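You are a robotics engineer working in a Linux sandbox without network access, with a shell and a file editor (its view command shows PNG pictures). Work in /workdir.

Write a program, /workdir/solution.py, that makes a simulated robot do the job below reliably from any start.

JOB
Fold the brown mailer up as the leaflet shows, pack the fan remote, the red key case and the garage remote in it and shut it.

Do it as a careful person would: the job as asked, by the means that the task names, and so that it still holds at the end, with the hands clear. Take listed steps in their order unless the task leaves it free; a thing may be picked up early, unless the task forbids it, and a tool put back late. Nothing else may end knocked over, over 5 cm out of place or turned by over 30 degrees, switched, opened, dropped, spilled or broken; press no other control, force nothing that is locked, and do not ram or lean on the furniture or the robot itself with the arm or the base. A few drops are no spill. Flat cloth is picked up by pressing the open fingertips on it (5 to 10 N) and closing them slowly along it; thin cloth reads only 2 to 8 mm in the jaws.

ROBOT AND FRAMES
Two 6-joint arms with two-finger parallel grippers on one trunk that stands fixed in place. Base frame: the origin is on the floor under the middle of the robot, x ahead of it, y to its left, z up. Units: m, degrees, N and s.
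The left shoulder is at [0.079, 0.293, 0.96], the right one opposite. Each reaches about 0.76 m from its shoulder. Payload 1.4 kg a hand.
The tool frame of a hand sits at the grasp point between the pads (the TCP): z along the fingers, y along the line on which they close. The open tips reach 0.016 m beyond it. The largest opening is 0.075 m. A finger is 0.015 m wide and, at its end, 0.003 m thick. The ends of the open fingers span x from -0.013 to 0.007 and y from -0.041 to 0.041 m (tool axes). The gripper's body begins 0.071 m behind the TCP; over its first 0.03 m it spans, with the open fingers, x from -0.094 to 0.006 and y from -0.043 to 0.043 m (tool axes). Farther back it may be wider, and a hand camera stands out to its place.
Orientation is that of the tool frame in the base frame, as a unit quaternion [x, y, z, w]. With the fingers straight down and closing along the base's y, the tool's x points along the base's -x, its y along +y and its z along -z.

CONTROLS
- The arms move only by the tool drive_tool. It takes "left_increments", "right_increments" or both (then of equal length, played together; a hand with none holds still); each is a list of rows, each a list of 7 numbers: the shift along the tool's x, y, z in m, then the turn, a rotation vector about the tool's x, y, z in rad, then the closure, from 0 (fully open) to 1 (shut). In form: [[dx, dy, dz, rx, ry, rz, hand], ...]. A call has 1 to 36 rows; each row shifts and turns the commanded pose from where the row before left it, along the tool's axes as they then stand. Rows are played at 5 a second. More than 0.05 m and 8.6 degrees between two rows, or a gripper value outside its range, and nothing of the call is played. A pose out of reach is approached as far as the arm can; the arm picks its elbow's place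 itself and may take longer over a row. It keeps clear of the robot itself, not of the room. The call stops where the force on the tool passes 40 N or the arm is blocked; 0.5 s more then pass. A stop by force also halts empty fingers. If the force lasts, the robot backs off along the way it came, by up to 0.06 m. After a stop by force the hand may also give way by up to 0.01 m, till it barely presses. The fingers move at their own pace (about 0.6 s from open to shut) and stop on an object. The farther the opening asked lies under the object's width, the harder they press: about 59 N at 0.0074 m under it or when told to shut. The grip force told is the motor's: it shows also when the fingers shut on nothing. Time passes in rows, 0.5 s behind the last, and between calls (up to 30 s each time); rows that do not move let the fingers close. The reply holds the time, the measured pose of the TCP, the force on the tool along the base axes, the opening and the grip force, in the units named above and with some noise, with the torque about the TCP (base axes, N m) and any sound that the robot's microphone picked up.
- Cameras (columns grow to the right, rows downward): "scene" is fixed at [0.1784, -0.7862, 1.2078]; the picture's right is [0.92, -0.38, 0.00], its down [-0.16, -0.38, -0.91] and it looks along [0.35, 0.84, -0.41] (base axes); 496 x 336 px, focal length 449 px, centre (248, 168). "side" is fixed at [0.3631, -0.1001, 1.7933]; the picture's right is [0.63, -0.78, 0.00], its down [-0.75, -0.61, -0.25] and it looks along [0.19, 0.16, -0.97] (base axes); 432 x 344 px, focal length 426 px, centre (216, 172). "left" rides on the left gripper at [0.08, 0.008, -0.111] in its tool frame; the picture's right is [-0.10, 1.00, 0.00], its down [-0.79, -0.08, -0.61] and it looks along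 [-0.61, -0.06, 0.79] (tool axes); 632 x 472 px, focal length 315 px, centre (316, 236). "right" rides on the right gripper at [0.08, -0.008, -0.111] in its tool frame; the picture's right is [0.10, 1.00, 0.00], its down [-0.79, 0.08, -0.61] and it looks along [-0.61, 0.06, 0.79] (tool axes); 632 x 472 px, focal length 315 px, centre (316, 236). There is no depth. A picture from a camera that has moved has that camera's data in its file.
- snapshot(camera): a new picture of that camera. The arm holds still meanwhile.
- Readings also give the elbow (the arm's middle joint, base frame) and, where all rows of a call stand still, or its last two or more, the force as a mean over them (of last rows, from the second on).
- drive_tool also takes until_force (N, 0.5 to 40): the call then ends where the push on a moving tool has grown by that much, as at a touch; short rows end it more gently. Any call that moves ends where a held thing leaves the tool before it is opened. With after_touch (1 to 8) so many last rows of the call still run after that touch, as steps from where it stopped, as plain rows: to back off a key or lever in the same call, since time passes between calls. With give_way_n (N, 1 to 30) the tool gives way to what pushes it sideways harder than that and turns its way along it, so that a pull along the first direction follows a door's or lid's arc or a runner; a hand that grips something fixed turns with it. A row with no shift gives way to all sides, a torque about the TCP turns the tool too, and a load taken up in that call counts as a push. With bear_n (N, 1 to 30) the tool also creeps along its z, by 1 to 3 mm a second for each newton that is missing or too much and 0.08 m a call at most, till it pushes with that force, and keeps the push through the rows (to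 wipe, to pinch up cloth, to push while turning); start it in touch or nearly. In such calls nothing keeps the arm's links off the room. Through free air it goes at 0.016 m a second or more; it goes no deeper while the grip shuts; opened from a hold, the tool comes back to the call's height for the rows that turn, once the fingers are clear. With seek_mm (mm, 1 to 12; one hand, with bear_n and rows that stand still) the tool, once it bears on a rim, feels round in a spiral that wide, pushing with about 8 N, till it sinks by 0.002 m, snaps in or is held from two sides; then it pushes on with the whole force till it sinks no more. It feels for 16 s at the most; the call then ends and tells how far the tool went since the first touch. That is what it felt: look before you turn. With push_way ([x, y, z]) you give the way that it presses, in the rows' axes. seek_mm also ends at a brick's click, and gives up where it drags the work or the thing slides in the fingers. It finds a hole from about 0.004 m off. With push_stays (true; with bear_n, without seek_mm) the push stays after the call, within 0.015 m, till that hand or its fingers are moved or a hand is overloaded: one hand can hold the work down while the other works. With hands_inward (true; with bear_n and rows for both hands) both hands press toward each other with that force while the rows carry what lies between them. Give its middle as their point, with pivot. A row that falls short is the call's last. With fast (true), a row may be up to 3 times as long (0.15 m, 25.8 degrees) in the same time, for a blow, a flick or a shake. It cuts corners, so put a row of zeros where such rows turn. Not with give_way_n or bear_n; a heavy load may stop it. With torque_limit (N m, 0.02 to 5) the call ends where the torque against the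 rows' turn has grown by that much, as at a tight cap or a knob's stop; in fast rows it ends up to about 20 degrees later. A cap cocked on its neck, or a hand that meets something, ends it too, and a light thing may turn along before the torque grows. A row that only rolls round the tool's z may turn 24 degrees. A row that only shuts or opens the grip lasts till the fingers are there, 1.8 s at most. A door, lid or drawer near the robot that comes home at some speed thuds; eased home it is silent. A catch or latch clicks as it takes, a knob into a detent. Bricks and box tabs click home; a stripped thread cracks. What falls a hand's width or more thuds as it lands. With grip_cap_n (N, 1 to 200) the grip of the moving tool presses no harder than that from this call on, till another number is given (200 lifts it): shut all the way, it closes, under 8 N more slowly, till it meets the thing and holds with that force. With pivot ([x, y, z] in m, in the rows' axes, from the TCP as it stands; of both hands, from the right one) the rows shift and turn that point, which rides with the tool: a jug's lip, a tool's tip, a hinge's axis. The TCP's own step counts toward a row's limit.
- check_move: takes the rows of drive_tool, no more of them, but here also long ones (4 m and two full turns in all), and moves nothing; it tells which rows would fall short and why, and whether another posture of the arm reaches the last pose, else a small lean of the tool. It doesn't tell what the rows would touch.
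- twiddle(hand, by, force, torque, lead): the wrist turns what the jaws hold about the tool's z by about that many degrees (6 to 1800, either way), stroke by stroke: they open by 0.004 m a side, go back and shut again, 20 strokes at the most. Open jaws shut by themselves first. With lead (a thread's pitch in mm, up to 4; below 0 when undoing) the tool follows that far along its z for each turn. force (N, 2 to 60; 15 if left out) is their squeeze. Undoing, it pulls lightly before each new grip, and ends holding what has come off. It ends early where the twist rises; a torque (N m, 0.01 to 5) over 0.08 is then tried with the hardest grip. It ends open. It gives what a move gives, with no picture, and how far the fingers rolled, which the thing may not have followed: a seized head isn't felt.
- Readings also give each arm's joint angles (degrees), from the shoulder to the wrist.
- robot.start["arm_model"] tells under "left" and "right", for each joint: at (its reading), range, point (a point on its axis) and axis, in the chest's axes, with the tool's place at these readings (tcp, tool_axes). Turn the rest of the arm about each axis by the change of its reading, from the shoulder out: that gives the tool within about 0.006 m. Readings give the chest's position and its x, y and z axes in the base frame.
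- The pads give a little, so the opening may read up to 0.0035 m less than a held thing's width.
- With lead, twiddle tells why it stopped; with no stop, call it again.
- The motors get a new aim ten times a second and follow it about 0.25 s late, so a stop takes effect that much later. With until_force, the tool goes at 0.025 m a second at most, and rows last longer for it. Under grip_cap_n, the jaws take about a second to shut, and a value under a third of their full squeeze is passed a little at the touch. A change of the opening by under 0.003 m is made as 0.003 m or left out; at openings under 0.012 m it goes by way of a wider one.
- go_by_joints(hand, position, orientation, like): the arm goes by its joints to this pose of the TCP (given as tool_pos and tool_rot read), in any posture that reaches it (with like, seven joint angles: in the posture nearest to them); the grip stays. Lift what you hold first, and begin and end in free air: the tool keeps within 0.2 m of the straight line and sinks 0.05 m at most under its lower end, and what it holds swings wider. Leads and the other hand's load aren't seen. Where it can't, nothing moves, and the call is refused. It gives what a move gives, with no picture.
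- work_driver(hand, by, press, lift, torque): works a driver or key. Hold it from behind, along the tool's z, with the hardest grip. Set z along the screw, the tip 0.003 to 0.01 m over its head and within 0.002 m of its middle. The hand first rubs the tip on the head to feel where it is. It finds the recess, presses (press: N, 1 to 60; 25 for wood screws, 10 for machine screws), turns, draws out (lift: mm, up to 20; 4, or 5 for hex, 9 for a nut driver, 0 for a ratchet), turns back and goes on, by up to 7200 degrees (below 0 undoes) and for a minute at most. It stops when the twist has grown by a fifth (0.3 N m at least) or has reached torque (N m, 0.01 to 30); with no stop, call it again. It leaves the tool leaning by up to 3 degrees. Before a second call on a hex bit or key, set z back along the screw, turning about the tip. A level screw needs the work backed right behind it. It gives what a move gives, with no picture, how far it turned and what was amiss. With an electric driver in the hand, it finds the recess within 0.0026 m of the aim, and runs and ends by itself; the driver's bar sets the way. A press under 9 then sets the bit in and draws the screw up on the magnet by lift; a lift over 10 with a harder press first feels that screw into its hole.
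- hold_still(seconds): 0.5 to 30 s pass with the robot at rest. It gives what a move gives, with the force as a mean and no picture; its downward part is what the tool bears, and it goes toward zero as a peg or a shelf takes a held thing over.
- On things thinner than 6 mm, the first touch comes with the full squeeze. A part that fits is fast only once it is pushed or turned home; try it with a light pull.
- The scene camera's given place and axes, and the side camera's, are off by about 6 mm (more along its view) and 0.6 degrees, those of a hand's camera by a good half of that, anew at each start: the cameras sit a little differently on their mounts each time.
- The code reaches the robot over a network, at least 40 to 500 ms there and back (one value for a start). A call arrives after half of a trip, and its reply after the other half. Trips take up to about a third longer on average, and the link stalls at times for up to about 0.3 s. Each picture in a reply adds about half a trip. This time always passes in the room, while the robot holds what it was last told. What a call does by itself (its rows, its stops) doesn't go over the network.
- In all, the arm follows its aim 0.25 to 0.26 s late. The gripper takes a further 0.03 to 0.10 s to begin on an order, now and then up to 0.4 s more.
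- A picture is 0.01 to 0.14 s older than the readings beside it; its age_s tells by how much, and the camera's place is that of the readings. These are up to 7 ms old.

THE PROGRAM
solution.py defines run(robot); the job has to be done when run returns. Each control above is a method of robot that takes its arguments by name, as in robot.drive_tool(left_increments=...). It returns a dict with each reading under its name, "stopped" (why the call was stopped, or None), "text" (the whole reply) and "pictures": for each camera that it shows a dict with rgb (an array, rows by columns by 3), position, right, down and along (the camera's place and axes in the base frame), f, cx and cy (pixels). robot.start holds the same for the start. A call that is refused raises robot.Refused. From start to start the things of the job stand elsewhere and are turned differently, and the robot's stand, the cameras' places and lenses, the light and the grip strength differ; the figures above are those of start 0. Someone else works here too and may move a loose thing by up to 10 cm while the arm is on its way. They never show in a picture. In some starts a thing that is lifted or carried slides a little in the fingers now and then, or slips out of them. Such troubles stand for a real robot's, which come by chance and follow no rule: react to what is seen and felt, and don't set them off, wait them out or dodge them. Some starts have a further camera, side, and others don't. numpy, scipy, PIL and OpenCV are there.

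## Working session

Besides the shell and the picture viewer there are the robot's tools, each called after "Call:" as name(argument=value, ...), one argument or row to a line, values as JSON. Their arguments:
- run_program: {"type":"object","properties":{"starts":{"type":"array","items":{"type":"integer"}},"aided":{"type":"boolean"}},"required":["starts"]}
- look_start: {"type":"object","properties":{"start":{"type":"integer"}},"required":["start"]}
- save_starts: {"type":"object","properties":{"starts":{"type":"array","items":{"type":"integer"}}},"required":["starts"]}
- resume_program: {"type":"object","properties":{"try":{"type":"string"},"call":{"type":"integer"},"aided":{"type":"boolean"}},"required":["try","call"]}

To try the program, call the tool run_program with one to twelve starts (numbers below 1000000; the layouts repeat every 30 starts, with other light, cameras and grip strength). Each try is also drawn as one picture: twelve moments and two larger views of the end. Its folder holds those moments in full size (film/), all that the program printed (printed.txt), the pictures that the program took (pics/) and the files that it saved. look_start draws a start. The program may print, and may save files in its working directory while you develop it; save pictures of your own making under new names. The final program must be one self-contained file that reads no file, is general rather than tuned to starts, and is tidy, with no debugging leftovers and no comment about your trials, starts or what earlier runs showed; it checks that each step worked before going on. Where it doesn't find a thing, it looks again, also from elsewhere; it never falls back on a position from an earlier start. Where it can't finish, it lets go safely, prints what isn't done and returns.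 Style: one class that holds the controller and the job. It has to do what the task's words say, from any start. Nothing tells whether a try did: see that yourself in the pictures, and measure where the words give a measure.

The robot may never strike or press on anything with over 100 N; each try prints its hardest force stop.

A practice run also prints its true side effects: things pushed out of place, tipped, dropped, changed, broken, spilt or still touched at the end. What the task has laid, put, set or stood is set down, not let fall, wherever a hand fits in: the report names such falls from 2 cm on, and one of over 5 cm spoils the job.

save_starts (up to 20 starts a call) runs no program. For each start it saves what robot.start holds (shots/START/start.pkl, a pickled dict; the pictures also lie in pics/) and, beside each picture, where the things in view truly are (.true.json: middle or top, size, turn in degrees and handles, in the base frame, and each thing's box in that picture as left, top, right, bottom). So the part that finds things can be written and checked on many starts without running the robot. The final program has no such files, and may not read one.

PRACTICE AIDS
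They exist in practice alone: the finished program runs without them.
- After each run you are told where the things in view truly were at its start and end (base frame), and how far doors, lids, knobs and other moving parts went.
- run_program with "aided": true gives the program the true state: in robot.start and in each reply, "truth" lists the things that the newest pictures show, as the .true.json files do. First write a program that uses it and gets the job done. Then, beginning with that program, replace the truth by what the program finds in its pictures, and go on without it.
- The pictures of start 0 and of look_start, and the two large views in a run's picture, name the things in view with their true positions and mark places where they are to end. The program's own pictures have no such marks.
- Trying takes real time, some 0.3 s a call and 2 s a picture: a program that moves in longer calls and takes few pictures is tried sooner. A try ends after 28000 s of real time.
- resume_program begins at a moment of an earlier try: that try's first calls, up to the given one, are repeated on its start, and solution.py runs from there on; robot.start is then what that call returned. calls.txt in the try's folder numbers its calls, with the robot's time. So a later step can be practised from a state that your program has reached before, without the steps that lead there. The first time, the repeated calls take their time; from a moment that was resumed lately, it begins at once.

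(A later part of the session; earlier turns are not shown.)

```bash
cd /workdir && cat core.py
```

```text
"""Fold a roll-end mailer, pack three things in it and shut it.

Lengths are in millimetres and angles in degrees unless a name says otherwise.
The box frame has its origin under the middle of the mailer's floor, x toward
the lid, y to the left and z up. A side is +1 (left) or -1 (right); it names
both a hand and a half of the mailer.
"""
import re
from collections import Counter, namedtuple
from contextlib import suppress
from itertools import islice

import cv2
import numpy as np
from scipy.optimize import least_squares
from scipy.spatial.transform import Rotation

LEFT, RIGHT = 1, -1
SIDES = (LEFT, RIGHT)
HAND = {LEFT: 'left', RIGHT: 'right'}
TABLE = 740.0
CARD = 3.0
OPEN = 75.0
UP = np.array([0.0, 0.0, 1.0])
TIP = np.array([-3.0, 0.0, 16.0])
TIP_HALF = 5.5
JOINTS = [0, 1, 3, 4, 5, 6]
STRAIGHTEST_ELBOW = 26.0
FRICTION = np.radians([0.3, 0.7, 0.6, 0.35, 0.38, 0.38])
STIFFNESS = np.array([80e3, 80e3, 80e3, 10e3, 10e3, 10e3])

# Balls that hold a hand's body and camera (tool axes), their radii and the wrist's; the robot's platform (middle, half size).
HAND_BALLS = [(-44, 0, -200), (-44, 0, -120), (90, 0, -112)] + [(x, y, -80) for x in (-85, -2) for y in (-41, 41)]
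RADII = np.array([30, 30, 22, 12, 12, 12, 12, 53, 50])
PLATFORM = np.array([(-40, 0, 827.5), (200, 433, 27.5)])

# A hand's aim: tool pose, jaw opening, the force it exerts and where (tool axes).
Aim = namedtuple('Aim', 'pose width force point')


def turn(axis, degrees):
    x, y, z = axis
    c, s = np.cos(np.radians(degrees)), np.sin(np.radians(degrees))
    k = 1 - c
    return np.array([[c + x * x * k, x * y * k - z * s, x * z * k + y * s],
                     [y * x * k + z * s, c + y * y * k, y * z * k - x * s],
                     [z * x * k - y * s, z * y * k + x * s, c + z * z * k]])


def rx(degrees):
    return turn((1, 0, 0), degrees)


def ry(degrees):
    return turn((0, 1, 0), degrees)


def rz(degrees):
    return turn((0, 0, 1), degrees)


def frame(rotation=np.eye(3), position=(0, 0, 0)):
    pose = np.eye(4)
    pose[:3, :3], pose[:3, 3] = rotation, position
    return pose


def inverse(pose):
    return frame(pose[:3, :3].T, -pose[:3, :3].T @ pose[:3, 3])


def apply(pose, points):
    return np.asarray(points, float) @ pose[:3, :3].T + pose[:3, 3]


def rotvec(rotation):
    return Rotation.from_matrix(rotation).as_rotvec()


def spin(vector):
    return Rotation.from_rotvec(vector).as_matrix()


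def damped(jacobian, miss):
    return np.linalg.solve(jacobian.T @ jacobian + 10 * np.eye(6), jacobian.T @ miss)


def apart(a, b):
    return np.linalg.norm(a[:3, 3] - b[:3, 3]), np.degrees(np.linalg.norm(rotvec(a[:3, :3].T @ b[:3, :3])))


def facing(heading, tilt=0.0, toward=None):
    """A hand whose back looks along `heading`, its fingers tilted from straight down toward `toward`."""
    toward = heading if toward is None else toward
    return rz(toward) @ ry(-tilt) @ rz(heading - toward) @ np.diag([-1.0, 1.0, -1.0])


def aim_in(ground, position, rotation, width=0.0, force=(0, 0, 0), finger=0, point=None):
    """An aim given in the frame `ground`: the tip of one finger (or the middle between both) at `position`."""
    if point is None:
        point = TIP + [TIP_HALF * np.clip(-5 * rotation[2, 0], -1, 1), finger * (width / 2 + 1.5), 0]
    point = np.asarray(point, float)
    return Aim(ground @ frame(rotation, np.asarray(position, float) - rotation @ point), width,
               ground[:3, :3] @ np.asarray(force, float), point)


def moved(aim, by):
    return aim._replace(pose=frame(position=by) @ aim.pose, force=np.zeros(3))


def raised(aim, by):
    return moved(aim, by * UP)


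def backed(aim, by):
    return aim._replace(pose=aim.pose @ frame(position=(0, 0, -by)), force=np.zeros(3))


def between(a, b, t):
    """The aim part way from a to b; the working point goes in a straight line."""
    rotation = a.pose[:3, :3] @ spin(t * rotvec(a.pose[:3, :3].T @ b.pose[:3, :3]))
    point = a.point + t * (b.point - a.point)
    start, end = apply(a.pose, a.point), apply(b.pose, b.point)
    return Aim(frame(rotation, start + t * (end - start) - rotation @ point),
               a.width + t * (b.width - a.width), a.force + t * (b.force - a.force), point)


def cut_pattern():
    """Each panel of the flat blank: (parent, point on its crease, crease axis, outline)."""
    def whole(half):
        return half + [(x, -y) for x, y in half[::-1] if y]

    panels = {
        'floor': (None, None, None, whole([(-59, 93.2), (59, 93.2)])),
        'front': ('floor', (-59, 0), (0, 1, 0), whole([(-112.5, 0), (-115.3, 6.7), (-122, 9.5), (-122, 90), (-59, 90)])),
        'back': ('floor', (59, 0), (0, -1, 0), whole([(59, 90), (122, 90)])),
        'lid': ('back', (122, 0), (0, -1, 0), whole([(122, 82), (236.5, 82)])),
        'flap': ('lid', (236.5, 0), (0, -1, 0), whole([(236.5, 76.5), (273, 76.5), (283, 74), (290.5, 67), (293.3, 57)])),
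    }
    ear = [(63, 90), (63, 143.5), (105, 143.5), (118.5, 119), (120, 90)]
    tab = [(41, 223.3), (40, 227.3), (22, 227.3), (21, 223.3)]
    halves = {
        'front ear': ('front', 90, [(-x, y) for x, y in ear]),
        'back ear': ('back', 90, ear),
        'outer': ('floor', 93.2, [(-60.5, 93.2), (-60.5, 156.3), (60.5, 156.3), (60.5, 93.2)]),
        'top': ('outer', 156.3, [(-56.5, 156.3), (-56, 163.2), (56, 163.2), (56.5, 156.3)]),
        'inner': ('top', 163.2, [(56, 163.2), (53.5, 223.3)] + tab + [(-x, y) for x, y in tab[::-1]]
                  + [(-53.5, 223.3), (-56, 163.2)]),
        'wing': ('lid', 82, [(125, 82), (129.5, 95), (141, 110), (156, 124), (172.5, 135), (211, 135), (230, 82)]),
    }
    for side in SIDES:
        for name, (parent, crease, outline) in halves.items():
            panels[name, side] = ((parent, side) if parent in halves else parent, (0, side * crease), (side, 0, 0),
                                  [(x, side * y) for x, y in outline])
    return panels


PANELS = cut_pattern()


def folded(angles):
    """For each panel, the move from where it lies in the flat blank to where it is at these crease angles."""
    poses = {'floor': np.eye(4)}
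    for name, (parent, point, axis, _) in PANELS.items():
        if parent is not None:
            rotation, point = turn(axis, angles.get(name, 0.0)), np.array([*point, CARD / 2])
            poses[name] = poses[parent] @ frame(rotation, point - rotation @ point)
    return poses


class Core:
    def __init__(self, robot):
        self.robot, self.reading = robot, robot.start
        self.chain = {side: self.read_chain(robot.start, side) for side in SIDES}
        self.offset = {side: np.zeros(6) for side in SIDES}
        self.mount = {side: np.eye(4) for side in SIDES}
        self.box = np.eye(4)
        self.angles = {name: 0.0 for name in PANELS if name != 'floor'}
        self.command = {side: self.read_pose(side) for side in SIDES}
        self.joints, self.lead, self.aim = {}, {}, {}
        self.clicks = 0
        for side in SIDES:
            self.take_over(side)

    # ---- the arms -------------------------------------------------------------------------------

    @staticmethod
    def read_chain(start, side):
        model, chest = start['arm_model'][HAND[side]], np.array(start['chest position'])
        axes = np.array(model['axis'])[JOINTS]
        limits = np.array(model['range'], float)[JOINTS] + (0.5, -0.5)
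        limits[2, 0] = STRAIGHTEST_ELBOW
        return dict(at=np.radians(model['at'])[JOINTS], range=np.radians(limits),
                    points=1000 * (np.array(model['point'])[JOINTS] + chest),
                    axes=axes / np.linalg.norm(axes, axis=1)[:, None],
                    tool=frame(Rotation.from_matrix(np.array(model['tool_axes']).T).as_matrix(),
                               1000 * (np.array(model['tcp']) + chest)))

    def forward(self, side, joints):
        """The tool pose and the joints' points and axes of the arm as it is drawn."""
        chain, rotation, shift, points, axes = self.chain[side], np.eye(3), np.zeros(3), [], []
        for point, axis, angle in zip(chain['points'], chain['axes'], np.degrees(joints - chain['at'])):
            points.append(rotation @ point + shift)
            axes.append(rotation @ axis)
            step = turn(axis, angle)
            shift, rotation = shift + rotation @ (point - step @ point), rotation @ step
        return frame(rotation, shift) @ chain['tool'], np.array(points), np.array(axes)

    def solve(self, side, pose, joints, low=-np.inf, high=np.inf):
        """Joint angles near `joints` for a tool pose, and by how much they miss it. At a joint's end the hand leans."""
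        for _ in range(40):
            tool, points, axes = self.forward(side, joints)
            miss = np.r_[pose[:3, 3] - tool[:3, 3], 70 * rotvec(pose[:3, :3] @ tool[:3, :3].T)]
            jacobian = np.r_[np.cross(axes, tool[:3, 3] - points).T, 70 * axes.T]
            step = damped(jacobian, miss)
            step = damped(jacobian * np.where(step > 0, joints < high, joints > low), miss)
            joints = np.clip(joints + step * 0.4 / max(0.4, np.abs(step).max()), low, high)
            if np.abs(step).max() < 1e-4:
                break
        return joints, np.linalg.norm(miss)

    def read_pose(self, side):
        return frame(Rotation.from_quat(self.reading[HAND[side] + '_tool_rot']).as_matrix(),
                     1000 * np.array(self.reading[HAND[side] + '_tool_pos']))

    def read_joints(self, side):
        rough = np.radians(self.reading[HAND[side] + '_joint angles'])[JOINTS]
        return self.solve(side, self.read_pose(side), rough)[0]

    def read_width(self, side):
        return 1000 * self.reading[HAND[side] + '_grip_width']

    def true_pose(self, side, joints=None):
        """Where the tool really is when the joints read so."""
        joints = self.read_joints(side) if joints is None else joints
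        return self.mount[side] @ self.forward(side, joints + self.offset[side])[0]

    def joints_for(self, side, pose, near):
        limits = self.chain[side]['range'].T + self.offset[side]
        joints, miss = self.solve(side, inverse(self.mount[side]) @ pose, near + self.offset[side], *limits)
        return joints - self.offset[side], miss

    def take_over(self, side):
        """Go on from where the hand stands."""
        self.joints[side], self.lead[side] = self.read_joints(side), np.zeros(6)
        self.aim[side] = Aim(self.true_pose(side), min(OPEN, self.read_width(side)), np.zeros(3), TIP)

    def at(self, *place, **details):
        return aim_in(self.box, *place, **details)

    def where(self, side, point=None):
        """The hand's working point in the box frame."""
        return apply(inverse(self.box) @ self.true_pose(side), self.aim[side].point if point is None else point)

    def sample(self, paths, step, swing):
        """Cut the hands' lists of aims into equally many short steps."""
        steps = {side: [self.aim[side]] for side in paths}
        for index in range(max(map(len, paths.values()))):
            legs = {side: (steps[side][-1], path[min(index, len(path) - 1)]) for side, path in paths.items()}
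            count = 1
            for a, b in legs.values():
                distance, angle = apart(a.pose, b.pose)
                count = max(count, int(np.ceil(max(distance / step, angle / swing, np.linalg.norm(a.force - b.force) / 3))))
            for side, leg in legs.items():
                steps[side] += [between(*leg, (i + 1) / count) for i in range(count)]
        return {side: path[1:] for side, path in steps.items()}

    def rows_to(self, side, joints, width, count=1):
        """The rows that bring the commanded pose to these joint angles."""
        goal = self.forward(side, joints)[0]
        start, rows = Aim(self.command[side], 0, 0, np.zeros(3)), []
        for i in range(count):
            pose = between(start, start._replace(pose=goal), (i + 1) / count).pose
            change = inverse(self.command[side]) @ pose
            rows.append([float(v) for v in (*change[:3, 3] / 1000, *rotvec(change[:3, :3]), np.clip(1 - width / OPEN, 0, 1))])
            self.command[side] = pose
        return rows

    def move(self, paths, step=25.0, swing=6.5, **options):
        """Lead the hands through their aims. Letting go of something does not end the move."""
        steps = self.sample({side: path if isinstance(path, list) else [path] for side, path in paths.items()}, step, swing)
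        for _ in range(6):
            rows, owners = self.plan(steps)
            played = self.drive(rows, **options)
            if played == len(owners):
                return
            steps = {side: steps.get(side, [self.aim[side]] * (owners[-1] + 1))[owners[played]:] for side in SIDES}
        raise RuntimeError('the fingers kept losing their hold')

    def travel(self, paths, **options):
        """Move briskly through free air."""
        self.move(paths, 45.0, 8.3, **options)

    def wait(self, seconds):
        self.reading = self.robot.hold_still(seconds=seconds)

    def grip(self, sides, force, least, most, what):
        """Shut these hands where they stand, let the jaws come to rest and check how far apart they are."""
        self.move({side: [self.aim[side]._replace(width=0)] * 6 for side in sides}, grip_cap_n=force)
        widths = [self.read_width(side) for side in sides]
        for _ in range(5):
            self.wait(0.5)
            before, widths = widths, [self.read_width(side) for side in sides]
            self.tell(f'grip {what} {np.array(before)} {np.array(widths)}')
            if np.allclose(before, widths, atol=0.4) and least < min(widths) and max(widths) < most:
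                return
        raise RuntimeError(f'the fingers missed {what}')

    def balls(self, side, joints):
        """The middles of the balls that hold a hand and its wrist, and their gap to the robot's platform."""
        tool, points, _ = self.forward(side, joints)
        middles = np.r_[apply(tool, HAND_BALLS), points[3:5]]
        return middles, (np.linalg.norm(np.maximum(np.abs(middles - PLATFORM[0]) - PLATFORM[1], 0), axis=1) - RADII).min()

    def within_reach(self, side, aims, obstacle=None):
        """Whether a hand can take these aims clear of its joints' ends, the robot's platform and the obstacle's points."""
        joints, limits = np.radians([-30 * side, 80, 70, -60, 0, 0]), self.chain[side]['range']
        for aim in aims:
            joints, miss = self.joints_for(side, aim.pose, joints)
            middles, gap = self.balls(side, joints)
            if miss > 0.5 or gap < 18 or np.minimum(joints - limits[:, 0], limits[:, 1] - joints).min() < np.radians(2):
                return False
            middles = apply(aim.pose @ inverse(self.forward(side, joints)[0]), middles)
            if obstacle is not None and (np.linalg.norm(middles[:, None] - obstacle, axis=2).min(1) - RADII).min() < 8:
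                return False
        return True

    def goal_for(self, side, aim):
        """The joint angles to command for an aim, given the joints' friction and give.

        Near the robot's platform the hand is stood up a little, about its working point.
        """
        pivot = frame(position=apply(aim.pose, aim.point))
        for lean in range(30):
            joints, miss = self.joints_for(side, pivot @ frame(ry(lean)) @ inverse(pivot) @ aim.pose, self.joints[side])
            lead = np.clip(self.lead[side] + 6 * (joints - self.joints[side]), -FRICTION, FRICTION)
            tool, points, axes = self.forward(side, joints + self.offset[side])
            torque = np.cross(axes, apply(tool, aim.point) - points) @ aim.force
            goal = np.clip(joints + lead + torque / STIFFNESS, *self.chain[side]['range'].T)
            if self.balls(side, goal)[1] > 13:
                break
        self.note_miss(side, joints, miss, lean)
        self.joints[side], self.lead[side], self.aim[side] = joints, lead, aim
        return goal

    def plan(self, steps):
        """The rows for these aims, and each row's aim."""
        rows, owners = {side: [] for side in steps}, []
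        for index, aims in enumerate(zip(*steps.values())):
            goals = {side: self.goal_for(side, aim) for side, aim in zip(steps, aims)}
            self.note_step(goals)
            gaps = [apart(self.command[side], self.forward(side, goal)[0]) for side, goal in goals.items()]
            count = int(max(max(distance / 49, angle / 8.5) for distance, angle in gaps)) + 1
            for side, goal in goals.items():
                rows[side] += self.rows_to(side, goal, self.aim[side].width, count)
            owners += [index] * count
        return rows, owners

    def note_miss(self, side, joints, miss, lean):
        pass

    def note_step(self, goals):
        pass

    def drive(self, rows, **options):
        """Play rows and tell how many of them went through."""
        total = max(map(len, rows.values()))
        for first in range(0, total, 36):
            try:
                self.reading = self.robot.drive_tool(
                    **{HAND[side] + '_increments': part[first:first + 36] for side, part in rows.items()}, **options)
            except self.robot.Refused as refusal:
                self.relax(rows)
                raise RuntimeError(f'a move was refused: {refusal}')
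            self.clicks += self.reading['text'].count('click')
            if self.reading['stopped']:
                reason, row = self.reading['stopped'], re.search(r'row (\d+)', self.reading['stopped'])
                self.relax(rows)
                if 'left the tool' not in reason:
                    raise RuntimeError(reason)
                return min(total - 1, first + int(row.group(1)) - 1) if row else first
            if any('out of reach' in key for key in self.reading):
                self.relax(rows)
                raise RuntimeError('a pose was out of reach')
        return total

    def relax(self, moving):
        """After a stop: command the poses in which the hands stand, and let the moving ones go on from there."""
        reading, self.command = self.reading, {side: self.read_pose(side) for side in SIDES}
        for hand in HAND.values():
            with suppress(self.robot.Refused):
                self.reading = self.robot.go_by_joints(hand=hand, position=reading[hand + '_tool_pos'],
                                                       orientation=reading[hand + '_tool_rot'], like=reading[hand + '_joint angles'])
        for side in moving:
            self.take_over(side)

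    def settle(self, side, tolerance=1.5):
        """Nudge a free hand until it reads where it is meant to be."""
        for _ in range(3):
            if apart(self.true_pose(side), self.aim[side].pose)[0] < tolerance:
                return
            error = self.joints[side] - self.read_joints(side)
            lead = self.lead[side] + error
            lead = np.where(np.sign(error) * lead > FRICTION, lead, FRICTION * np.sign(error))
            self.lead[side] = np.clip(np.where(np.abs(error) > np.radians(0.1), lead, self.lead[side]), -3 * FRICTION, 3 * FRICTION)
            goal = np.clip(self.joints[side] + self.lead[side], *self.chain[side]['range'].T)
            self.drive({side: self.rows_to(side, goal, self.aim[side].width, 2)})

    def lag(self, side, way):
        """How far the working point stays behind its aim along `way` (box frame), and the force that this takes up."""
        aim, way = self.aim[side], self.box[:3, :3] @ way
        tool, points, axes = self.forward(side, self.joints[side] + self.offset[side])
        levers = np.cross(axes, apply(tool, aim.point) - points) @ way
        behind = (apply(aim.pose, aim.point) - apply(self.true_pose(side), aim.point)) @ way
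        return behind, behind / np.sum(levers ** 2 / STIFFNESS)
```

```bash
cd /workdir && cat prep.py
```

```text
from see import *

WORKPLACE = frame(position=(390, 0, TABLE))
# Where the left hand goes to look, in the workplace's frame: x, y, z, heading, tilt, lean. The right hand mirrors it.
OVERVIEW = (-131, 122, 186, -26, 37, 0)
VIEWPOINTS = [OVERVIEW, (-70, 230, 170, -45, 10, 0), (-110, 160, 190, -30, 45, 35), (-110, 110, 130, 30, 25, -35),
              (-110, 230, 75, 30, -15, -35), (30, 160, 75, -30, -15, 0), (-40, 180, 75, -115, -15, 35),
              (110, 110, 75, -115, 25, 0), (-40, 160, 75, -90, 45, -35), (-40, 230, 75, -90, 45, 35),
              (110, 230, 75, -60, 45, 35)]
LOOKOUTS = [(-50, 250, 190, 0, 0, 0), (20, 170, 190, 35, 0, 0), (-20, 380, 170, -30, 10, 0)]
# How far an arm may be off: its joints' zeros, its camera's place and axes, its foot's place and lean.
ARM_SPREAD = np.array([2.3] * 6 + [3.0] * 3 + [0.35] * 3 + [15.0] * 3 + [1.0] * 2)
PACKING_TILTS = (30, 22, 37)
ALL_TILTS = (30, 20, 40, 10, 50, 58, 0, -10)
SLANTS = ((0, 0), (0, 10), (0, -10), (12, 10), (-12, -10), (12, -10), (-12, 10))


def footprint(pose, outlines):
    """The cells of the table's grid that these outlines cover."""
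    cells = np.zeros(GRID.shape[:2], np.uint8)
    for outline in outlines:
        corners = apply(pose, np.c_[outline, np.zeros(len(outline))])
        cv2.fillPoly(cells, [np.rint((corners - GRID[0, 0])[:, 1::-1] / CELL).astype(np.int32)], 1)
    return cells > 0


def oblong(x0, x1, y0, y1):
    return [(x0, y0), (x1, y0), (x1, y1), (x0, y1)]


def clearance(cells):
    return CELL * cv2.distanceTransform(cells.astype(np.uint8), cv2.DIST_L2, 5)


class Prep(Eyes):
    # ---- getting to know the arms and the table -------------------------------------------------

    def go_to_look(self, x, y, z, heading, tilt, lean):
        with suppress(RuntimeError):
            self.travel({side: aim_in(WORKPLACE, (x, side * y, z), rz(side * heading) @ rx(side * lean) @ facing(0, tilt), OPEN, point=TIP)
                         for side in SIDES})

    def sight(self, view, radius):
        """Where a camera truly is, from how it sees the flat blank, and the covariance of that; None if it does not."""
        images, flat = [colours(view, 'mailer')], panel_poses(self.box, {})
        start = inverse(search(BLANK, [view], images, flat, self.box[:3, 3], radius, range(-8, 9, 2), 9)[0]) @ view.pose
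        spread = [10, 10, 15, 1, 1, 1] if view.joints is None else [30, 30, 30, 5, 5, 5]
        x, covariance, found = fit(BLANK, [view], images, lambda x: [inverse(start @ nudge(x)) @ flat], spread,
                                   (28, 20, 14, 9, 6, 5, 5))
        self.tell(f'sight {found:.0f} {x}')
        return (start @ nudge(x), covariance) if found > 45 else None

    def fit_arm(self, side, sightings):
        """Set an arm's errors so that they explain where its camera was."""
        foot = frame(position=self.chain[side]['points'][0])
        noise = np.diag([1.2] * 3 + [0.25] * 3) ** 2
        weights = [np.linalg.inv(np.linalg.cholesky(2 * covariance + noise)) for _, _, covariance in sightings]

        def misses(x):
            errors = x * ARM_SPREAD
            self.offset[side], self.lens[HAND[side]] = np.radians(errors[:6]), nudge(errors[6:12])
            self.mount[side] = foot @ nudge(np.r_[errors[12:], 0]) @ inverse(foot)
            gaps = [inverse(pose) @ self.true_pose(side, joints) @ self.holder[side] @ self.lens[HAND[side]]
                    for joints, pose, _ in sightings]
            return np.concatenate([x] + [weight @ np.r_[gap[:3, 3], np.degrees(rotvec(gap[:3, :3]))]
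                                         for weight, gap in zip(weights, gaps)])

        result = misses(least_squares(misses, np.zeros(len(ARM_SPREAD)), loss='soft_l1', f_scale=2.0).x)
        self.aim[side] = self.aim[side]._replace(pose=self.true_pose(side, self.joints[side]))
        return np.sqrt(np.mean(result[len(ARM_SPREAD):] ** 2))

    def calibrate(self):
        """Find the blank, then correct all cameras and both arms on it. Returns the pictures, or None if it failed."""
        self.go_to_look(*VIEWPOINTS[0])
        views = [self.view(camera) for camera in self.fixed]
        self.box = self.find('mailer', views[-1:], frame(position=(430, 0, TABLE)), 280)[0]
        for camera, view in zip(self.fixed, views):
            sighting = self.sight(view, 45)
            if sighting is None:
                return None
            self.lens[camera] = self.lens[camera] @ inverse(view.pose) @ sighting[0]
        sightings, misfit, views = {side: [] for side in SIDES}, {}, []
        for index, viewpoint in enumerate(VIEWPOINTS):
            if index:
                self.go_to_look(*viewpoint)
            for side in SIDES:
                view = self.view(HAND[side])
                sighting = self.sight(view, 54 if len(sightings[side]) < 3 else 27)
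                if sighting is not None:
                    views.append(view._replace(pose=sighting[0]))
                    sightings[side].append((view.joints, *sighting))
                    misfit[side] = self.fit_arm(side, sightings[side])
        self.tell(f'misfit {misfit}')
        return views if all(len(sightings[side]) >= 7 and misfit[side] < 1.6 for side in SIDES) else None

    def survey(self):
        """Calibrate, map the table and find the things."""
        for camera, picture in self.robot.start['pictures'].items():
            self.balance(camera, picture['rgb'])
        for _ in range(3):
            earlier = self.calibrate()
            self.go_to_look(*LOOKOUTS[0])
            views = [self.view(camera) for camera in self.lens]
            if earlier and offset_between(self.box, self.find('mailer', views, self.box, 120)[0])[0] < 3:
                break
        else:
            raise RuntimeError('the mailer could not be made out')
        earlier += [self.view(camera, self.robot.start['pictures'][camera]) for camera in self.fixed]
        tints = [pixels(colours(view, 'mailer'), project(view, apply(inverse(view.pose), GRID))) for view in views + earlier]
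        bare = np.any([(tint[..., 1] > 0.6) & (tint[..., 2] > -0.5) for tint in tints], 0)
        bare = cv2.morphologyEx(bare.astype(np.uint8), cv2.MORPH_OPEN, np.ones((4, 4)))
        _, parts, sizes, _ = cv2.connectedComponentsWithStats(bare)
        self.bare = (bare > 0) & (sizes[parts, cv2.CC_STAT_AREA] > 600)
        self.table = cv2.fillConvexPoly(np.zeros_like(bare), cv2.convexHull(cv2.findNonZero(self.bare.astype(np.uint8))), 1) > 0
        self.open_table = clearance(clearance(clearance(~(self.bare | self.covered(self.box, []))) < 35) >= 35) > 10
        for name in THINGS:
            self.seek(name, views + earlier[-len(self.fixed):])
        self.bare |= self.table & (clearance(~self.covered(self.box, THINGS)) < 16)
        self.open_table &= self.bare

    def seek(self, name, views=()):
        """Search the whole table for a thing, from one lookout after another."""
        views = list(views)
        for index, lookout in enumerate(LOOKOUTS):
            if index or not views:
                self.go_to_look(*lookout)
                views += [self.view(camera) for camera in self.lens]
            pose, found = self.find(name, views, frame(position=(480, 0, TABLE)), 500)
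            self.tell(f'seek {name} {pose[:2, 3]} {found:.0f}')
            if found > (13 - 3.5 * index) * len(views):
                self.things[name] = pose
                return
        raise RuntimeError(f'the {name} was not found')

    def covered(self, box, names):
        """The cells under the mailer, were it at `box`, and under these things."""
        cells = np.zeros(GRID.shape[:2], bool)
        for pose, (_, _, _, outline) in zip(panel_poses(box, self.angles), PANELS.values()):
            cells |= footprint(pose, [outline])
        for name in names:
            length, width = THINGS[name]
            cells |= footprint(self.things[name], [oblong(-length / 2, length / 2, -width / 2, width / 2)])
        return cells

    # ---- moving the things ----------------------------------------------------------------------

    def mailer_rim(self):
        return placed(panel_poses(self.box, self.angles), BLANK.panel, BLANK.points)

    def grips(self, name, tilts, slants=((0, 0),)):
        """The ways to take a thing that are within reach, the plainest first: (hand, thing's pose, hand's axes on it)."""
        pose, obstacle = self.things[name], self.mailer_rim()
        near = LEFT if pose[1, 3] > self.box[1, 3] else RIGHT
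        for skew, lean in slants:
            for side in (near, -near):
                ends = sorted((pose, pose @ frame(rz(180))), key=lambda end: abs(heading_of(end) + 25 * side))
                for end in ends:
                    for tilt in tilts:
                        hand = rz(skew) @ rx(lean) @ facing(0, tilt)
                        if self.within_reach(side, self.way_to(end, hand), obstacle):
                            yield side, end, hand

    @staticmethod
    def way_to(pose, hand, width=68.0):
        """The aims by which a hand comes to a thing at this pose."""
        grip = aim_in(pose, (0, 0, 5 + 14 * abs(hand[2, 1])), hand, width)
        return [raised(backed(grip, 30), 35), backed(grip, 30), grip]

    def locate(self, name):
        """Look for a thing where it was last, and then everywhere."""
        last = frame(self.things[name][:3, :3], (*self.things[name][:2, 3], TABLE))
        pose, found = self.find(name, self.views_of(last[:3, 3]), last, 120)
        if found < 22:
            return self.seek(name)
        self.things[name] = pose
        self.tell(f'locate {name} {pose[:2, 3]} {found:.0f}', name)

    def pick(self, name, side, pose, hand):
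        """Go to a thing, look whether it still lies there, and lift it a little."""
        way = self.way_to(pose, hand)
        self.travel({side: [raised(way[0], 45), way[0]]}, grip_cap_n=200)
        self.things[name], found = self.find(name, [self.view(HAND[side])], pose, 27)
        distance, angle = offset_between(pose, self.things[name])
        angle = (angle + 90) % 180 - 90
        self.tell(f'hover {name} {found:.0f} {distance:.1f} {angle:.1f}', name)
        if found < 16 or distance > 20 or abs(angle) > 14:
            raise RuntimeError(f'the {name} is not where it was')
        way = self.way_to(frame(pose[:3, :3] @ rz(angle), self.things[name][:3, 3]), hand)
        self.move({side: way[1:]}, step=12)
        self.settle(side)
        self.grip([side], 25, THINGS[name][1] - 6, THINGS[name][1] + 6, f'the {name}')
        self.taken_from[side] = self.aim[side]
        self.carry(side, [raised(self.aim[side], 26)], 12)

    def carry(self, side, aims, step=25.0):
        """Move what a hand holds, as long as it holds it."""
        for aim in aims:
            self.move({side: aim}, step)
            if self.read_width(side) < 30:
                self.taken_from.pop(side)
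                raise RuntimeError('a thing slipped out of the fingers')

    def set_down(self, side, aim):
        """Lower what the hand holds to the aim, let go and back off."""
        self.carry(side, [raised(aim, 18)], 12)
        self.settle(side)
        opened = aim._replace(width=self.read_width(side) + 5.5)
        self.move({side: [aim, aim._replace(force=-3 * UP)]}, step=5)
        self.move({side: [opened] * 3})
        self.taken_from.pop(side)
        self.move({side: [backed(opened, 25), raised(backed(opened, 40), 70)]}, step=10)

    def spots(self, name, side, blocked):
        """Free places for a thing that suit this hand, the handiest first."""
        foot = self.chain[side]['points'][0]
        others = self.covered(self.box, [other for other in self.things if other != name])
        room = clearance((clearance(self.bare) > 8) & ~blocked & (clearance(~others) > 15))
        places = GRID[::2, ::2][room[::2, ::2] > 28]
        costs = np.abs(np.linalg.norm((places - foot)[:, :2], axis=1) - 420) + 0.4 * np.linalg.norm(places - self.things[name][:3, 3], axis=1)
        for place in places[np.argsort(costs)]:
            outward = np.degrees(np.arctan2(*(place - foot)[1::-1]))
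            for swing in (0, 30, -30):
                pose = frame(rz(outward + swing), place)
                if on_map(room, apply(pose, [(-26, 0, 0), (26, 0, 0)])).min() > 28:
                    yield pose
                    break

    def put_aside(self, name):
        """Move a thing to a free place, if possible one from which it can be packed."""
        blocked = self.room_needed() < 14
        for side, pose, hand in islice(self.grips(name, ALL_TILTS, SLANTS), 6):
            spots = [spot for spot in islice(self.spots(name, side, blocked), 0, 240, 6) if self.within_reach(side, self.way_to(spot, hand))]
            if spots:
                break
        else:
            raise RuntimeError(f'there is no way to move the {name}')
        spot = next((spot for spot in spots if self.within_reach(side, self.way_to(spot, facing(0, PACKING_TILTS[0])))), spots[0])
        self.tell(f'aside {name} {HAND[side]} {pose[:2, 3]} {heading_of(pose):.0f} -> {spot[:2, 3]} {heading_of(spot):.0f}')
        self.pick(name, side, pose, hand)
        aim = self.way_to(spot, hand, 0)[2]
        self.carry(side, [raised(aim, 26)])
        self.set_down(side, aim)
        self.things[name] = spot

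    def park(self):
        """Bring both hands up and out of the way."""
        with suppress(RuntimeError):
            self.travel({side: [raised(self.aim[side], max(0, 130 - self.where(side)[2])),
                                aim_in(WORKPLACE, (-60, side * 230, 170), facing(-45 * side, 10), OPEN)] for side in SIDES}, grip_cap_n=200)

    def retreat(self):
        """After a mishap: put back what a hand carries, let go of the card and back off."""
        for side in SIDES:
            self.take_over(side)
            with suppress(RuntimeError):
                if side in self.taken_from:
                    here, back = self.aim[side]._replace(width=0), self.taken_from[side]
                    height = max(26, here.pose[2, 3] - back.pose[2, 3], 85 * (np.abs(self.where(side)[:2]).max() < 130))
                    self.carry(side, [raised(here, back.pose[2, 3] + height - here.pose[2, 3]), raised(back, height)])
                    self.set_down(side, back)
            with suppress(RuntimeError):
                opened = self.aim[side]._replace(width=min(OPEN, self.read_width(side) + 16))
                self.move({side: [opened] * 3 + [backed(opened, 35 * (self.where(side)[2] < 100))]}, step=12)

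    # ---- bringing the blank to where the hands can fold it --------------------------------------

    def choose_site(self):
        """Square in front of the robot: the floor on the table, the lid clear of what stands behind it.

        The front wall's edge lies well on the table or well beyond it, so that a finger can get at it.
        """
        strip, x = np.abs(GRID[0, :, 1] + 15) < 70, GRID[:, 0, 0]
        edge = x[self.table[:, strip].all(1).argmax()]
        far = x[((self.bare[:, strip].mean(1) < 0.7) & (x > 600)).argmax()]
        best = min(range(386, 428, 2), key=lambda middle: abs(middle - 406) + 9 * max(0, edge + 62 - middle)
                   + 3 * max(0, middle + 293 - far) + 2 * max(0, 24 - abs(middle - 129 - edge)))
        self.tell(f'edge {edge} far {far} best {best}')
        return frame(position=(best, -15, TABLE))

    def room_needed(self):
        """Each cell's distance from where the mailer will pass on the way to its site and the fingers will work."""
        angle = heading_of(self.box)
        way = [frame(rz(angle), position) for position in np.linspace(self.box[:3, 3], self.site[:3, 3], 12)]
        way += [self.site @ frame(rz(turned)) for turned in np.linspace(angle, 0, 25)]
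        fingers = [oblong(-55, 35, -280, 280), oblong(70, 175, -230, 0), oblong(-175, 0, -140, 0)]
        if ('outer', LEFT) in self.locked:
            fingers = [oblong(-120, 110, -150, 150)]
        return clearance(~np.any([footprint(self.site, fingers)] + [self.covered(box, []) for box in way], 0))

    def in_the_way(self):
        room = self.room_needed()
        return [name for name, (length, width) in THINGS.items() if name not in self.packed
                and room[footprint(self.things[name], [oblong(-length / 2, length / 2, -width / 2, width / 2)])].min(initial=99) < 9]

    def drag(self):
        """Press two fingertips on the blank, slide it to its site and turn it as far as one stroke goes."""
        turned = np.clip(-1.2 * heading_of(self.box), -50, 50)
        middle = apply(self.box, (25, 0, 0))
        stops = [self.box, frame(self.box[:3, :3], self.site[:3, 3])]
        stops += [stops[1] @ frame(rz(angle)) for angle in np.linspace(0, turned, 2 + int(abs(turned) / 10))[1:]]
        paths = {}
        for side in SIDES:
            spot = apply(inverse(self.box), middle + rz(-turned / 2) @ (0, side * 125, 2))
            if self.angles['back'] > 8:
                spot = np.array([10, side * 135, 2])
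            points = [apply(stop, spot) for stop in stops]

            def aim(point, force=(0, 0, 0)):
                reach = point - self.chain[side]['points'][0]
                tilt = np.interp(np.linalg.norm(reach[:2]), [400, 620], [15, 42])
                return aim_in(np.eye(4), point, facing(np.degrees(np.arctan2(reach[1], reach[0])), tilt), 0, force)

            paths[side] = [raised(aim(points[0]), 90), raised(aim(points[0]), 20), aim(points[0]), aim(points[0], -7 * UP)]
                force = 4.5 * (b - a) / max(4, np.linalg.norm(b - a)) - 7 * UP
                paths[side] += [aim(a + 0.1 * (b - a), force), aim(b, force)]
            paths[side] += [paths[side][-1], aim(points[-1]), raised(aim(points[-1]), 50)]
        self.travel({side: path[:2] for side, path in paths.items()}, grip_cap_n=200)
        self.confirm()
        self.move({side: path[2:] for side, path in paths.items()}, step=9)
        self.box = stops[1] @ frame(rz(0.6 * turned))
```

```bash
cd /workdir && sed -n 258,300p job.py; cat build.py; cat rig.py; cat dev_whole.py
```

```text
        else:
            outside, way = cupped(outer, 0, 10), [cupped(angle, angle / 30) for angle in np.linspace(outer, 90, 6)]
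        self.move({side: [raised(backed(outside, 55), 10), outside]}, grip_cap_n=15)
        self.move({side: way}, step=12)
        self.move({side: [aim(90, *bends) for bends in np.linspace((top + 5, inner + 8), (85, 82), 18)]}, step=8, swing=5)

    def latch(self, side):
        """Squeeze a rolled wall upright, hold it so without clamping it and press its tabs into their slots with the jaws' root."""
        def astride(height, width, press=0.0, lean=0.0):
            return self.at((-29, side * (89 + lean / 3), height), rx(-lean * side) @ facing(0, 45), width,
                           (0, -side * press / 7, -press), point=CARRIAGE)

        clicks, away = self.clicks, [astride(76, OPEN), backed(astride(102, OPEN, lean=10), 40), backed(astride(142, OPEN, lean=25), 60)]
        for gap in (9.9, 11.0, 9.4):
            self.move({side: [astride(72, self.read_width(side) + 4, 3, -6)] * 2}, swing=4)
            self.move({side: [astride(72, 0, 6, -8)] * 8}, grip_cap_n=45)
            self.peek(f'squeezed {self.hands(side)}')
            if not 7 < self.read_width(side) < 20:
                break
            self.move({side: [astride(72, 0, 2, -2), astride(72, 15, 2, -2), astride(69, 15, 3)]}, swing=5)
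            self.move({side: [astride(69, gap, 3)] * 4})
            most = 35
            for press, width in ((16, gap), (23, gap), (30, gap), (35, gap), (30, 14), (30, 0), (30, 14), (35, 10.3)):
                press = min(press, most)
                self.move({side: [astride(67, self.aim[side].width, press)] + [astride(67, width, press)] * 6})
                self.peek(f'press {press} {self.hands(side)}')
                if self.clicks > clicks:
                    break
                if np.linalg.norm(self.reading[HAND[side] + '_force']) > 31:
                    most = press
            if self.clicks > clicks:
                self.move({side: [astride(66, 18, min(press, 28), 4)] * 8})
                break
        self.move({side: [astride(72, self.read_width(side))] + away[:1] * 3 + away})

    def roll_side(self, side):
        self.outcomes = self.rolled(side)
        self.seated.discard(side)
        if side == RIGHT:
            self.brace()
        self.travel({side: self.at((-20, side * 210, 170), rx(-40 * side) @ facing(0, 35), 50)})
        if side == LEFT:
            self.hold_wall(RIGHT)
"merge core+see+prep+job into one self-contained file: build.py [out]"
import re,sys,ast
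def parts(f):
    s=open('/workdir/'+f).read();s=re.sub(r'^from (core|see|prep) import \*\n+','',s,flags=re.M)
    i=s.index('\nclass ');j=s.index('\n',i+1);return s[:i].strip('\n'),s[j+1:].rstrip('\n')
heads,bodies=zip(*map(parts,('core.py','see.py','prep.py','job.py')))
init=[];rest=[]
for b in bodies:
    m=re.match(r'    def __init__\(self, robot\):\n((?:        .*\n)+)\n',b)
    if m: init+=[l for l in m.group(1).split('\n') if l and 'super()' not in l];b=b[m.end():]
    rest.append(b)
body='\n\n'.join(rest)+'\n'
body=re.sub(r'    def note_\w+\(.*\n        pass\n\n','',body)
body=re.sub(r'^ +self\.(tell|peek|note_\w+)\(.*\n','',body,flags=re.M)
out='\n\n\n'.join(heads)+'\n\n\nclass MailerPacker:\n    """Leads both arms by sight and touch through the steps of the leaflet."""\n\n    def __init__(self, robot):\n'+'\n'.join(init)+'\n\n'+body+'\n\ndef run(robot):\n    MailerPacker(robot).perform()\n'
ast.parse(out);assert not re.search(r'\.(tell|peek|hands)\(',out)
open(sys.argv[1] if len(sys.argv)>1 else '/workdir/solution.py','w').write(out);print(len(out.split('\n')),'lines, longest',max(map(len,out.split('\n'))))
"development harness v3: the real perception runs; truth (aided) is only printed"
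import pickle,json,glob,os,sys,time,traceback
from bench import NAMES,short,showang,spheres,hand_points,panel_gap,Fake
from job import *
np.set_printoptions(precision=1,suppress=True,linewidth=170)
class Link:
    def __init__(s,robot,n=0):
        s.r=robot;s.n=n;s.start=robot.start;s.Refused=getattr(robot,'Refused',RuntimeError);s.log=[];s.truth={t['name']:t for t in robot.start.get('truth') or []};s.tag='';s.t=0;s.fresh={}
    def __getattr__(s,k):
        f=getattr(s.r,k)
        def g(**a):
            s.n+=1;r=f(**a);s.t=r.get('t',s.t)
            if k=='snapshot':
                tr={t['name']:t for t in r.get('truth') or []};s.truth.update(tr);s.fresh.update(tr);c=a['camera']
                s.log.append(dict(tag=s.tag,cam=c,pic={k:v for k,v in r['pictures'][c].items() if k!='rgb'},truth=r.get('truth'),call=s.n))
            elif k=='drive_tool': s.fresh={}
            if r.get('stopped'): print('  STOP',s.n,r['stopped'][:130])
            for l in r.get('text','').split('\n'):
                if 'sound' in l or 'heard' in l or 'out of reach' in l: print('  !',s.n,l[:170])
            return r
        return g
class Rig:
    hush=False;peeks=1;until=None;dry=False;gauge=None;worst={};quiet=()
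    def true_of(s,name):
        t=s.robot.truth.get('brown mailer' if name=='mailer' else name)
        return t and frame(rz(t['yaw']+90),[1000*t['centre'][0],1000*t['centre'][1],TABLE])
    def tell(s,text,name=None):
        if text.split()[0] in s.quiet: return
        if name and not s.dry and s.true_of(name) is not None:
            if s.gauge is None: s.gauge=s.box@inverse(s.true_of('mailer'))
            T=s.gauge@s.true_of(name);P=s.box if name=='mailer' else s.things[name];a=heading_of(inverse(T)@P)
            text+=f' | err {P[:2,3]-T[:2,3]} {(a+90)%180-90:.1f}'
        print(f'  {s.robot.n}',text)
    def view(s,camera,picture=None):
        if s.dry: return None
        v=super().view(camera,picture)
        if picture is None: s.robot.log[-1]['pose']=v.pose
        return v
    def look(s,*guesses):
        if s.dry:
            if guesses: s.angles.update(guesses[0])
            return 999
        before=dict(box=s.box,angles=dict(s.angles),locked=set(s.locked),guesses=guesses);first=len(s.robot.log);q=super().look(*guesses)
        s.robot.log[-1]['look']=dict(before,first=first,after=(s.box,dict(s.angles)),gauge=s.gauge)
        a={NAMES[k[13:]]:t['now'] for k,t in s.robot.fresh.items() if 'now' in t and k[13:] in NAMES};named={k for g in guesses for k in g}
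        txt=' '.join(f"{'*'*(k in named)}{short(k)}{a[k]:.0f}"+(f'({s.angles[k]-a[k]:+.0f})' if abs(s.angles[k]-a[k])>3 else '') for k in PANELS if k in a and (k in named or abs(s.angles[k]-a[k])>5 or (abs(a[k])>3 and k not in s.locked)))
        txt+=''.join(f' ~{short(k)}{s.angles[k]:.0f}' for k in PANELS if k in named and k not in a)
        if not s.hush or offset_between(before['box'],s.box)[0]>3.5: s.tell('?'*s.hush+f'[{first}] t{s.robot.t:.0f} q{q:.0f} {s.box[:2,3].round()} {heading_of(s.box):.0f} {txt if a else showang(s.angles)}','mailer')
        return q
    def peek(s,text,look=True):
        if s.dry or not look or not s.peeks: return s.tell('. '+text)
        first=len(s.robot.log)
        for c in (s.fixed[-s.peeks:] if isinstance(s.peeks,int) else s.peeks): s.robot.snapshot(camera=c)
        a={NAMES[k[13:]]:t['now'] for k,t in s.robot.fresh.items() if 'now' in t and k[13:] in NAMES};T=s.true_of('mailer')
        d='' if T is None or s.gauge is None else f"d{(inverse(s.box)@s.gauge@T)[:2,3].round()} {heading_of(inverse(s.box)@s.gauge@T):.0f} tilt {s.robot.truth['brown mailer']['tilt']}"
        s.tell(f". [{first}] {text}: {showang({k:v for k,v in a.items() if abs(v-s.angles[k])>4 and k not in s.always})} {' '.join(f'{short(k)}{a[k]:.1f}' for k in s.always if k in a)} {d}")
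    fine=0;always=();fines={}
    def move(s,paths,step=25.0,swing=6.5,**kw):
        if not s.fine or len(paths)>1 or (s.fine<0 and not any(isinstance(p,list) and len(p)>8 for p in paths.values())): return super().move(paths,step,swing,**kw)
        (h,aims),=paths.items();aims=aims if isinstance(aims,list) else [aims];same=all(a is aims[0] for a in aims);n=len(aims) if same else 1 if len(aims)<6 else abs(s.fine)
        for i in range(0,len(aims),n):
            super().move({h:aims[i:i+n]},step,swing,**kw);s.peek(s.hands(h))
    def hands(s,h):
        R=s.box[:3,:3].T;e=lambda h:(R@(apply(s.true_pose(h),TIP)-apply(s.aim[h].pose,TIP))).round()
        return f"{HAND[h][0]} tip{s.where(h,TIP).round()} e{e(h)} r{np.degrees(R@rotvec(s.true_pose(h)[:3,:3]@s.aim[h].pose[:3,:3].T)).round()} F{(R@s.reading[HAND[h]+'_force']).round()} w{s.read_width(h):.1f} g{s.reading[HAND[h]+'_grasp_force']:.0f} other{e(-h)}".replace('. ',' ').replace('.]',']').replace('  ',' ')
    def confirm(s):
        s.hush=True
        try: super().confirm()
        finally: s.hush=False
    def take_step(s,*step):
        s.mark(f"{sum(s.tries.values()):02d}",step);s.fine=s.fines.get(step[0],0);super().take_step(*step)
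        if s.until and s.until(s,step): raise SystemExit
    def latch(s,*a):
        super().latch(*a);s.clicks+=bool(s.dry)
    def check_packed(s,name):
        s.packed.append(name) if s.dry else super().check_packed(name)
    def locate(s,name):
        if not s.dry: super().locate(name)
    def find(s,name,views,pose,*a):
        return (pose,99) if s.dry else super().find(name,views,pose,*a)
    def views_of(s,p): return [] if s.dry else super().views_of(p)
    def mark(s,tag,step=''):
        print('==',tag,*step,'call',s.robot.n,'t',s.robot.t,f'real {time.time()-s.began:.0f}');s.robot.tag=tag
        if not s.dry: pickle.dump(dict({k:v for k,v in s.__dict__.items() if k not in('robot','began','quiet','until','peeks','fine','fines','always')},reading={k:v for k,v in s.reading.items() if k!='pictures'},calls=s.robot.n),open(f'mark_{tag}.pkl','wb'))
    def low(s,key,v,what):
        if key not in s.worst or v<s.worst[key][0]: s.worst={**s.worst,key:(v,what)}
    def note_miss(s,h,q,miss,lean):
        if lean: s.low('STOOD',-lean,HAND[h])
        if miss>2: s.low('UNREACH',-miss,(HAND[h],np.degrees(q).round()))
        lim=s.chain[h]['range'];m=np.degrees(np.minimum(q-lim[:,0],lim[:,1]-q))
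        if m.min()<-1: s.low('LIMIT',m.min(),(HAND[h],int(m.argmin())))
    def note_step(s,goals):
        s.goals={**getattr(s,'goals',s.joints),**goals}
        S={h:spheres(s,h,s.goals[h],s.aim[h].width) for h in SIDES};(p,r,n),(p2,r2,n2)=S[1],S[-1]
        D=np.linalg.norm(p[:,None]-p2,axis=2)-r[:,None]-r2;i,j=np.unravel_index(D.argmin(),D.shape)
        if D.min()<12: s.low('HANDS',D.min(),(n[i],n2[j]))
        for h,(p,r,n) in S.items():
            d=np.linalg.norm(np.maximum(np.abs(p-[-40,0,827.5])-[200,433,27.5],0),axis=1)-r
            if d.min()<12: s.low('PLATFORM',d.min(),(HAND[h],n[d.argmin()]))
            if s.dry:
                P,N=hand_points(h,s.aim[h].width);P=apply(inverse(s.box)@s.aim[h].pose,P);z=np.where([k[0]=='f' for k in N],99,P[:,2])
                if z.min()<10: s.low('TABLE',z.min(),(HAND[h],N[z.argmin()]))
                if s.dry=='touch':
                    for k,d in panel_gap(P,s.angles).items():
                        if d.min()<3: s.low(f'touch {HAND[h][0]} '+('floor' if k=='floor' else short(k)),d.min(),N[d.argmin()])
    def drive(s,rows,**kw):
        if s.worst: print('  WARN',s.robot.n+1,'; '.join(f'{k} {v[0]:.0f} {v[1]}' for k,v in s.worst.items()));s.worst={}
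        return super().drive(rows,**kw)
    def save(s):
        if not s.dry: pickle.dump(s.robot.log,open('log.pkl','wb'))
def make(Job,robot,resume=None,dry=False):
    B=type('B',(Rig,Job),{})
    if resume:
        run,tag=resume;st=pickle.load(open(glob.glob(f'/workdir/runs/{run}*/mark_{tag}.pkl')[0],'rb'));b=B.__new__(B);n=st.pop('calls');b.__dict__.update(st);b.robot=Link(robot,n)
        if dry: robot.T={h:b.command[h].copy() for h in SIDES}
    else: b=B(Link(robot))
    b.dry=dry;b.began=time.time()
    if dry: b.grip=lambda sides,*a:b.move({h:b.aim[h]._replace(width=0) for h in sides});b.settle=lambda *a,**k:None;b.true_pose=lambda h,j=None:b.aim[h].pose;b.read_width=lambda h:{'pick':41,'carry':41,'set_down':41,'hold_wall':10,'brace':2.5,'retreat':24,'pinch_up':58,'latch':13,'squeeze':13}.get(sys._getframe(1).f_code.co_name,2.5)
    return b
def trial(robot,job,resume=None,**settings):
    "runs job(d) with all prints going to trace.txt"
    out=sys.stdout;sys.stdout=open('trace.txt','w',buffering=1);d=make(Job,robot,resume);d.quiet=('sight','grip');d.__dict__.update(settings);end='ok'
    try: job(d)
    except SystemExit: end='until'
    except Exception as e: traceback.print_exc(limit=-1 if isinstance(e,RuntimeError) else -5,file=sys.stdout);end=repr(e)
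    finally: d.mark('end');d.save();sys.stdout=out
    print(end,' '.join(f"{k[0]}{''.join(str(a)[:3] for a in k[1:])}:{v}" for k,v in d.tries.items() if v>1),'| last',list(d.tries)[-1:])
def whole(d):
    d.survey();d.site=d.choose_site();d.tell('box','mailer')
    for n in THINGS: d.tell(n,n)
    d.work()
import sys; sys.path.insert(0,'/workdir')
from rig import *
def run(robot): trial(robot,whole,peeks=1,until=lambda d,step:d.tries[step]>=(8 if step[0][:4] in('lift','drag','shif') else 6))
```

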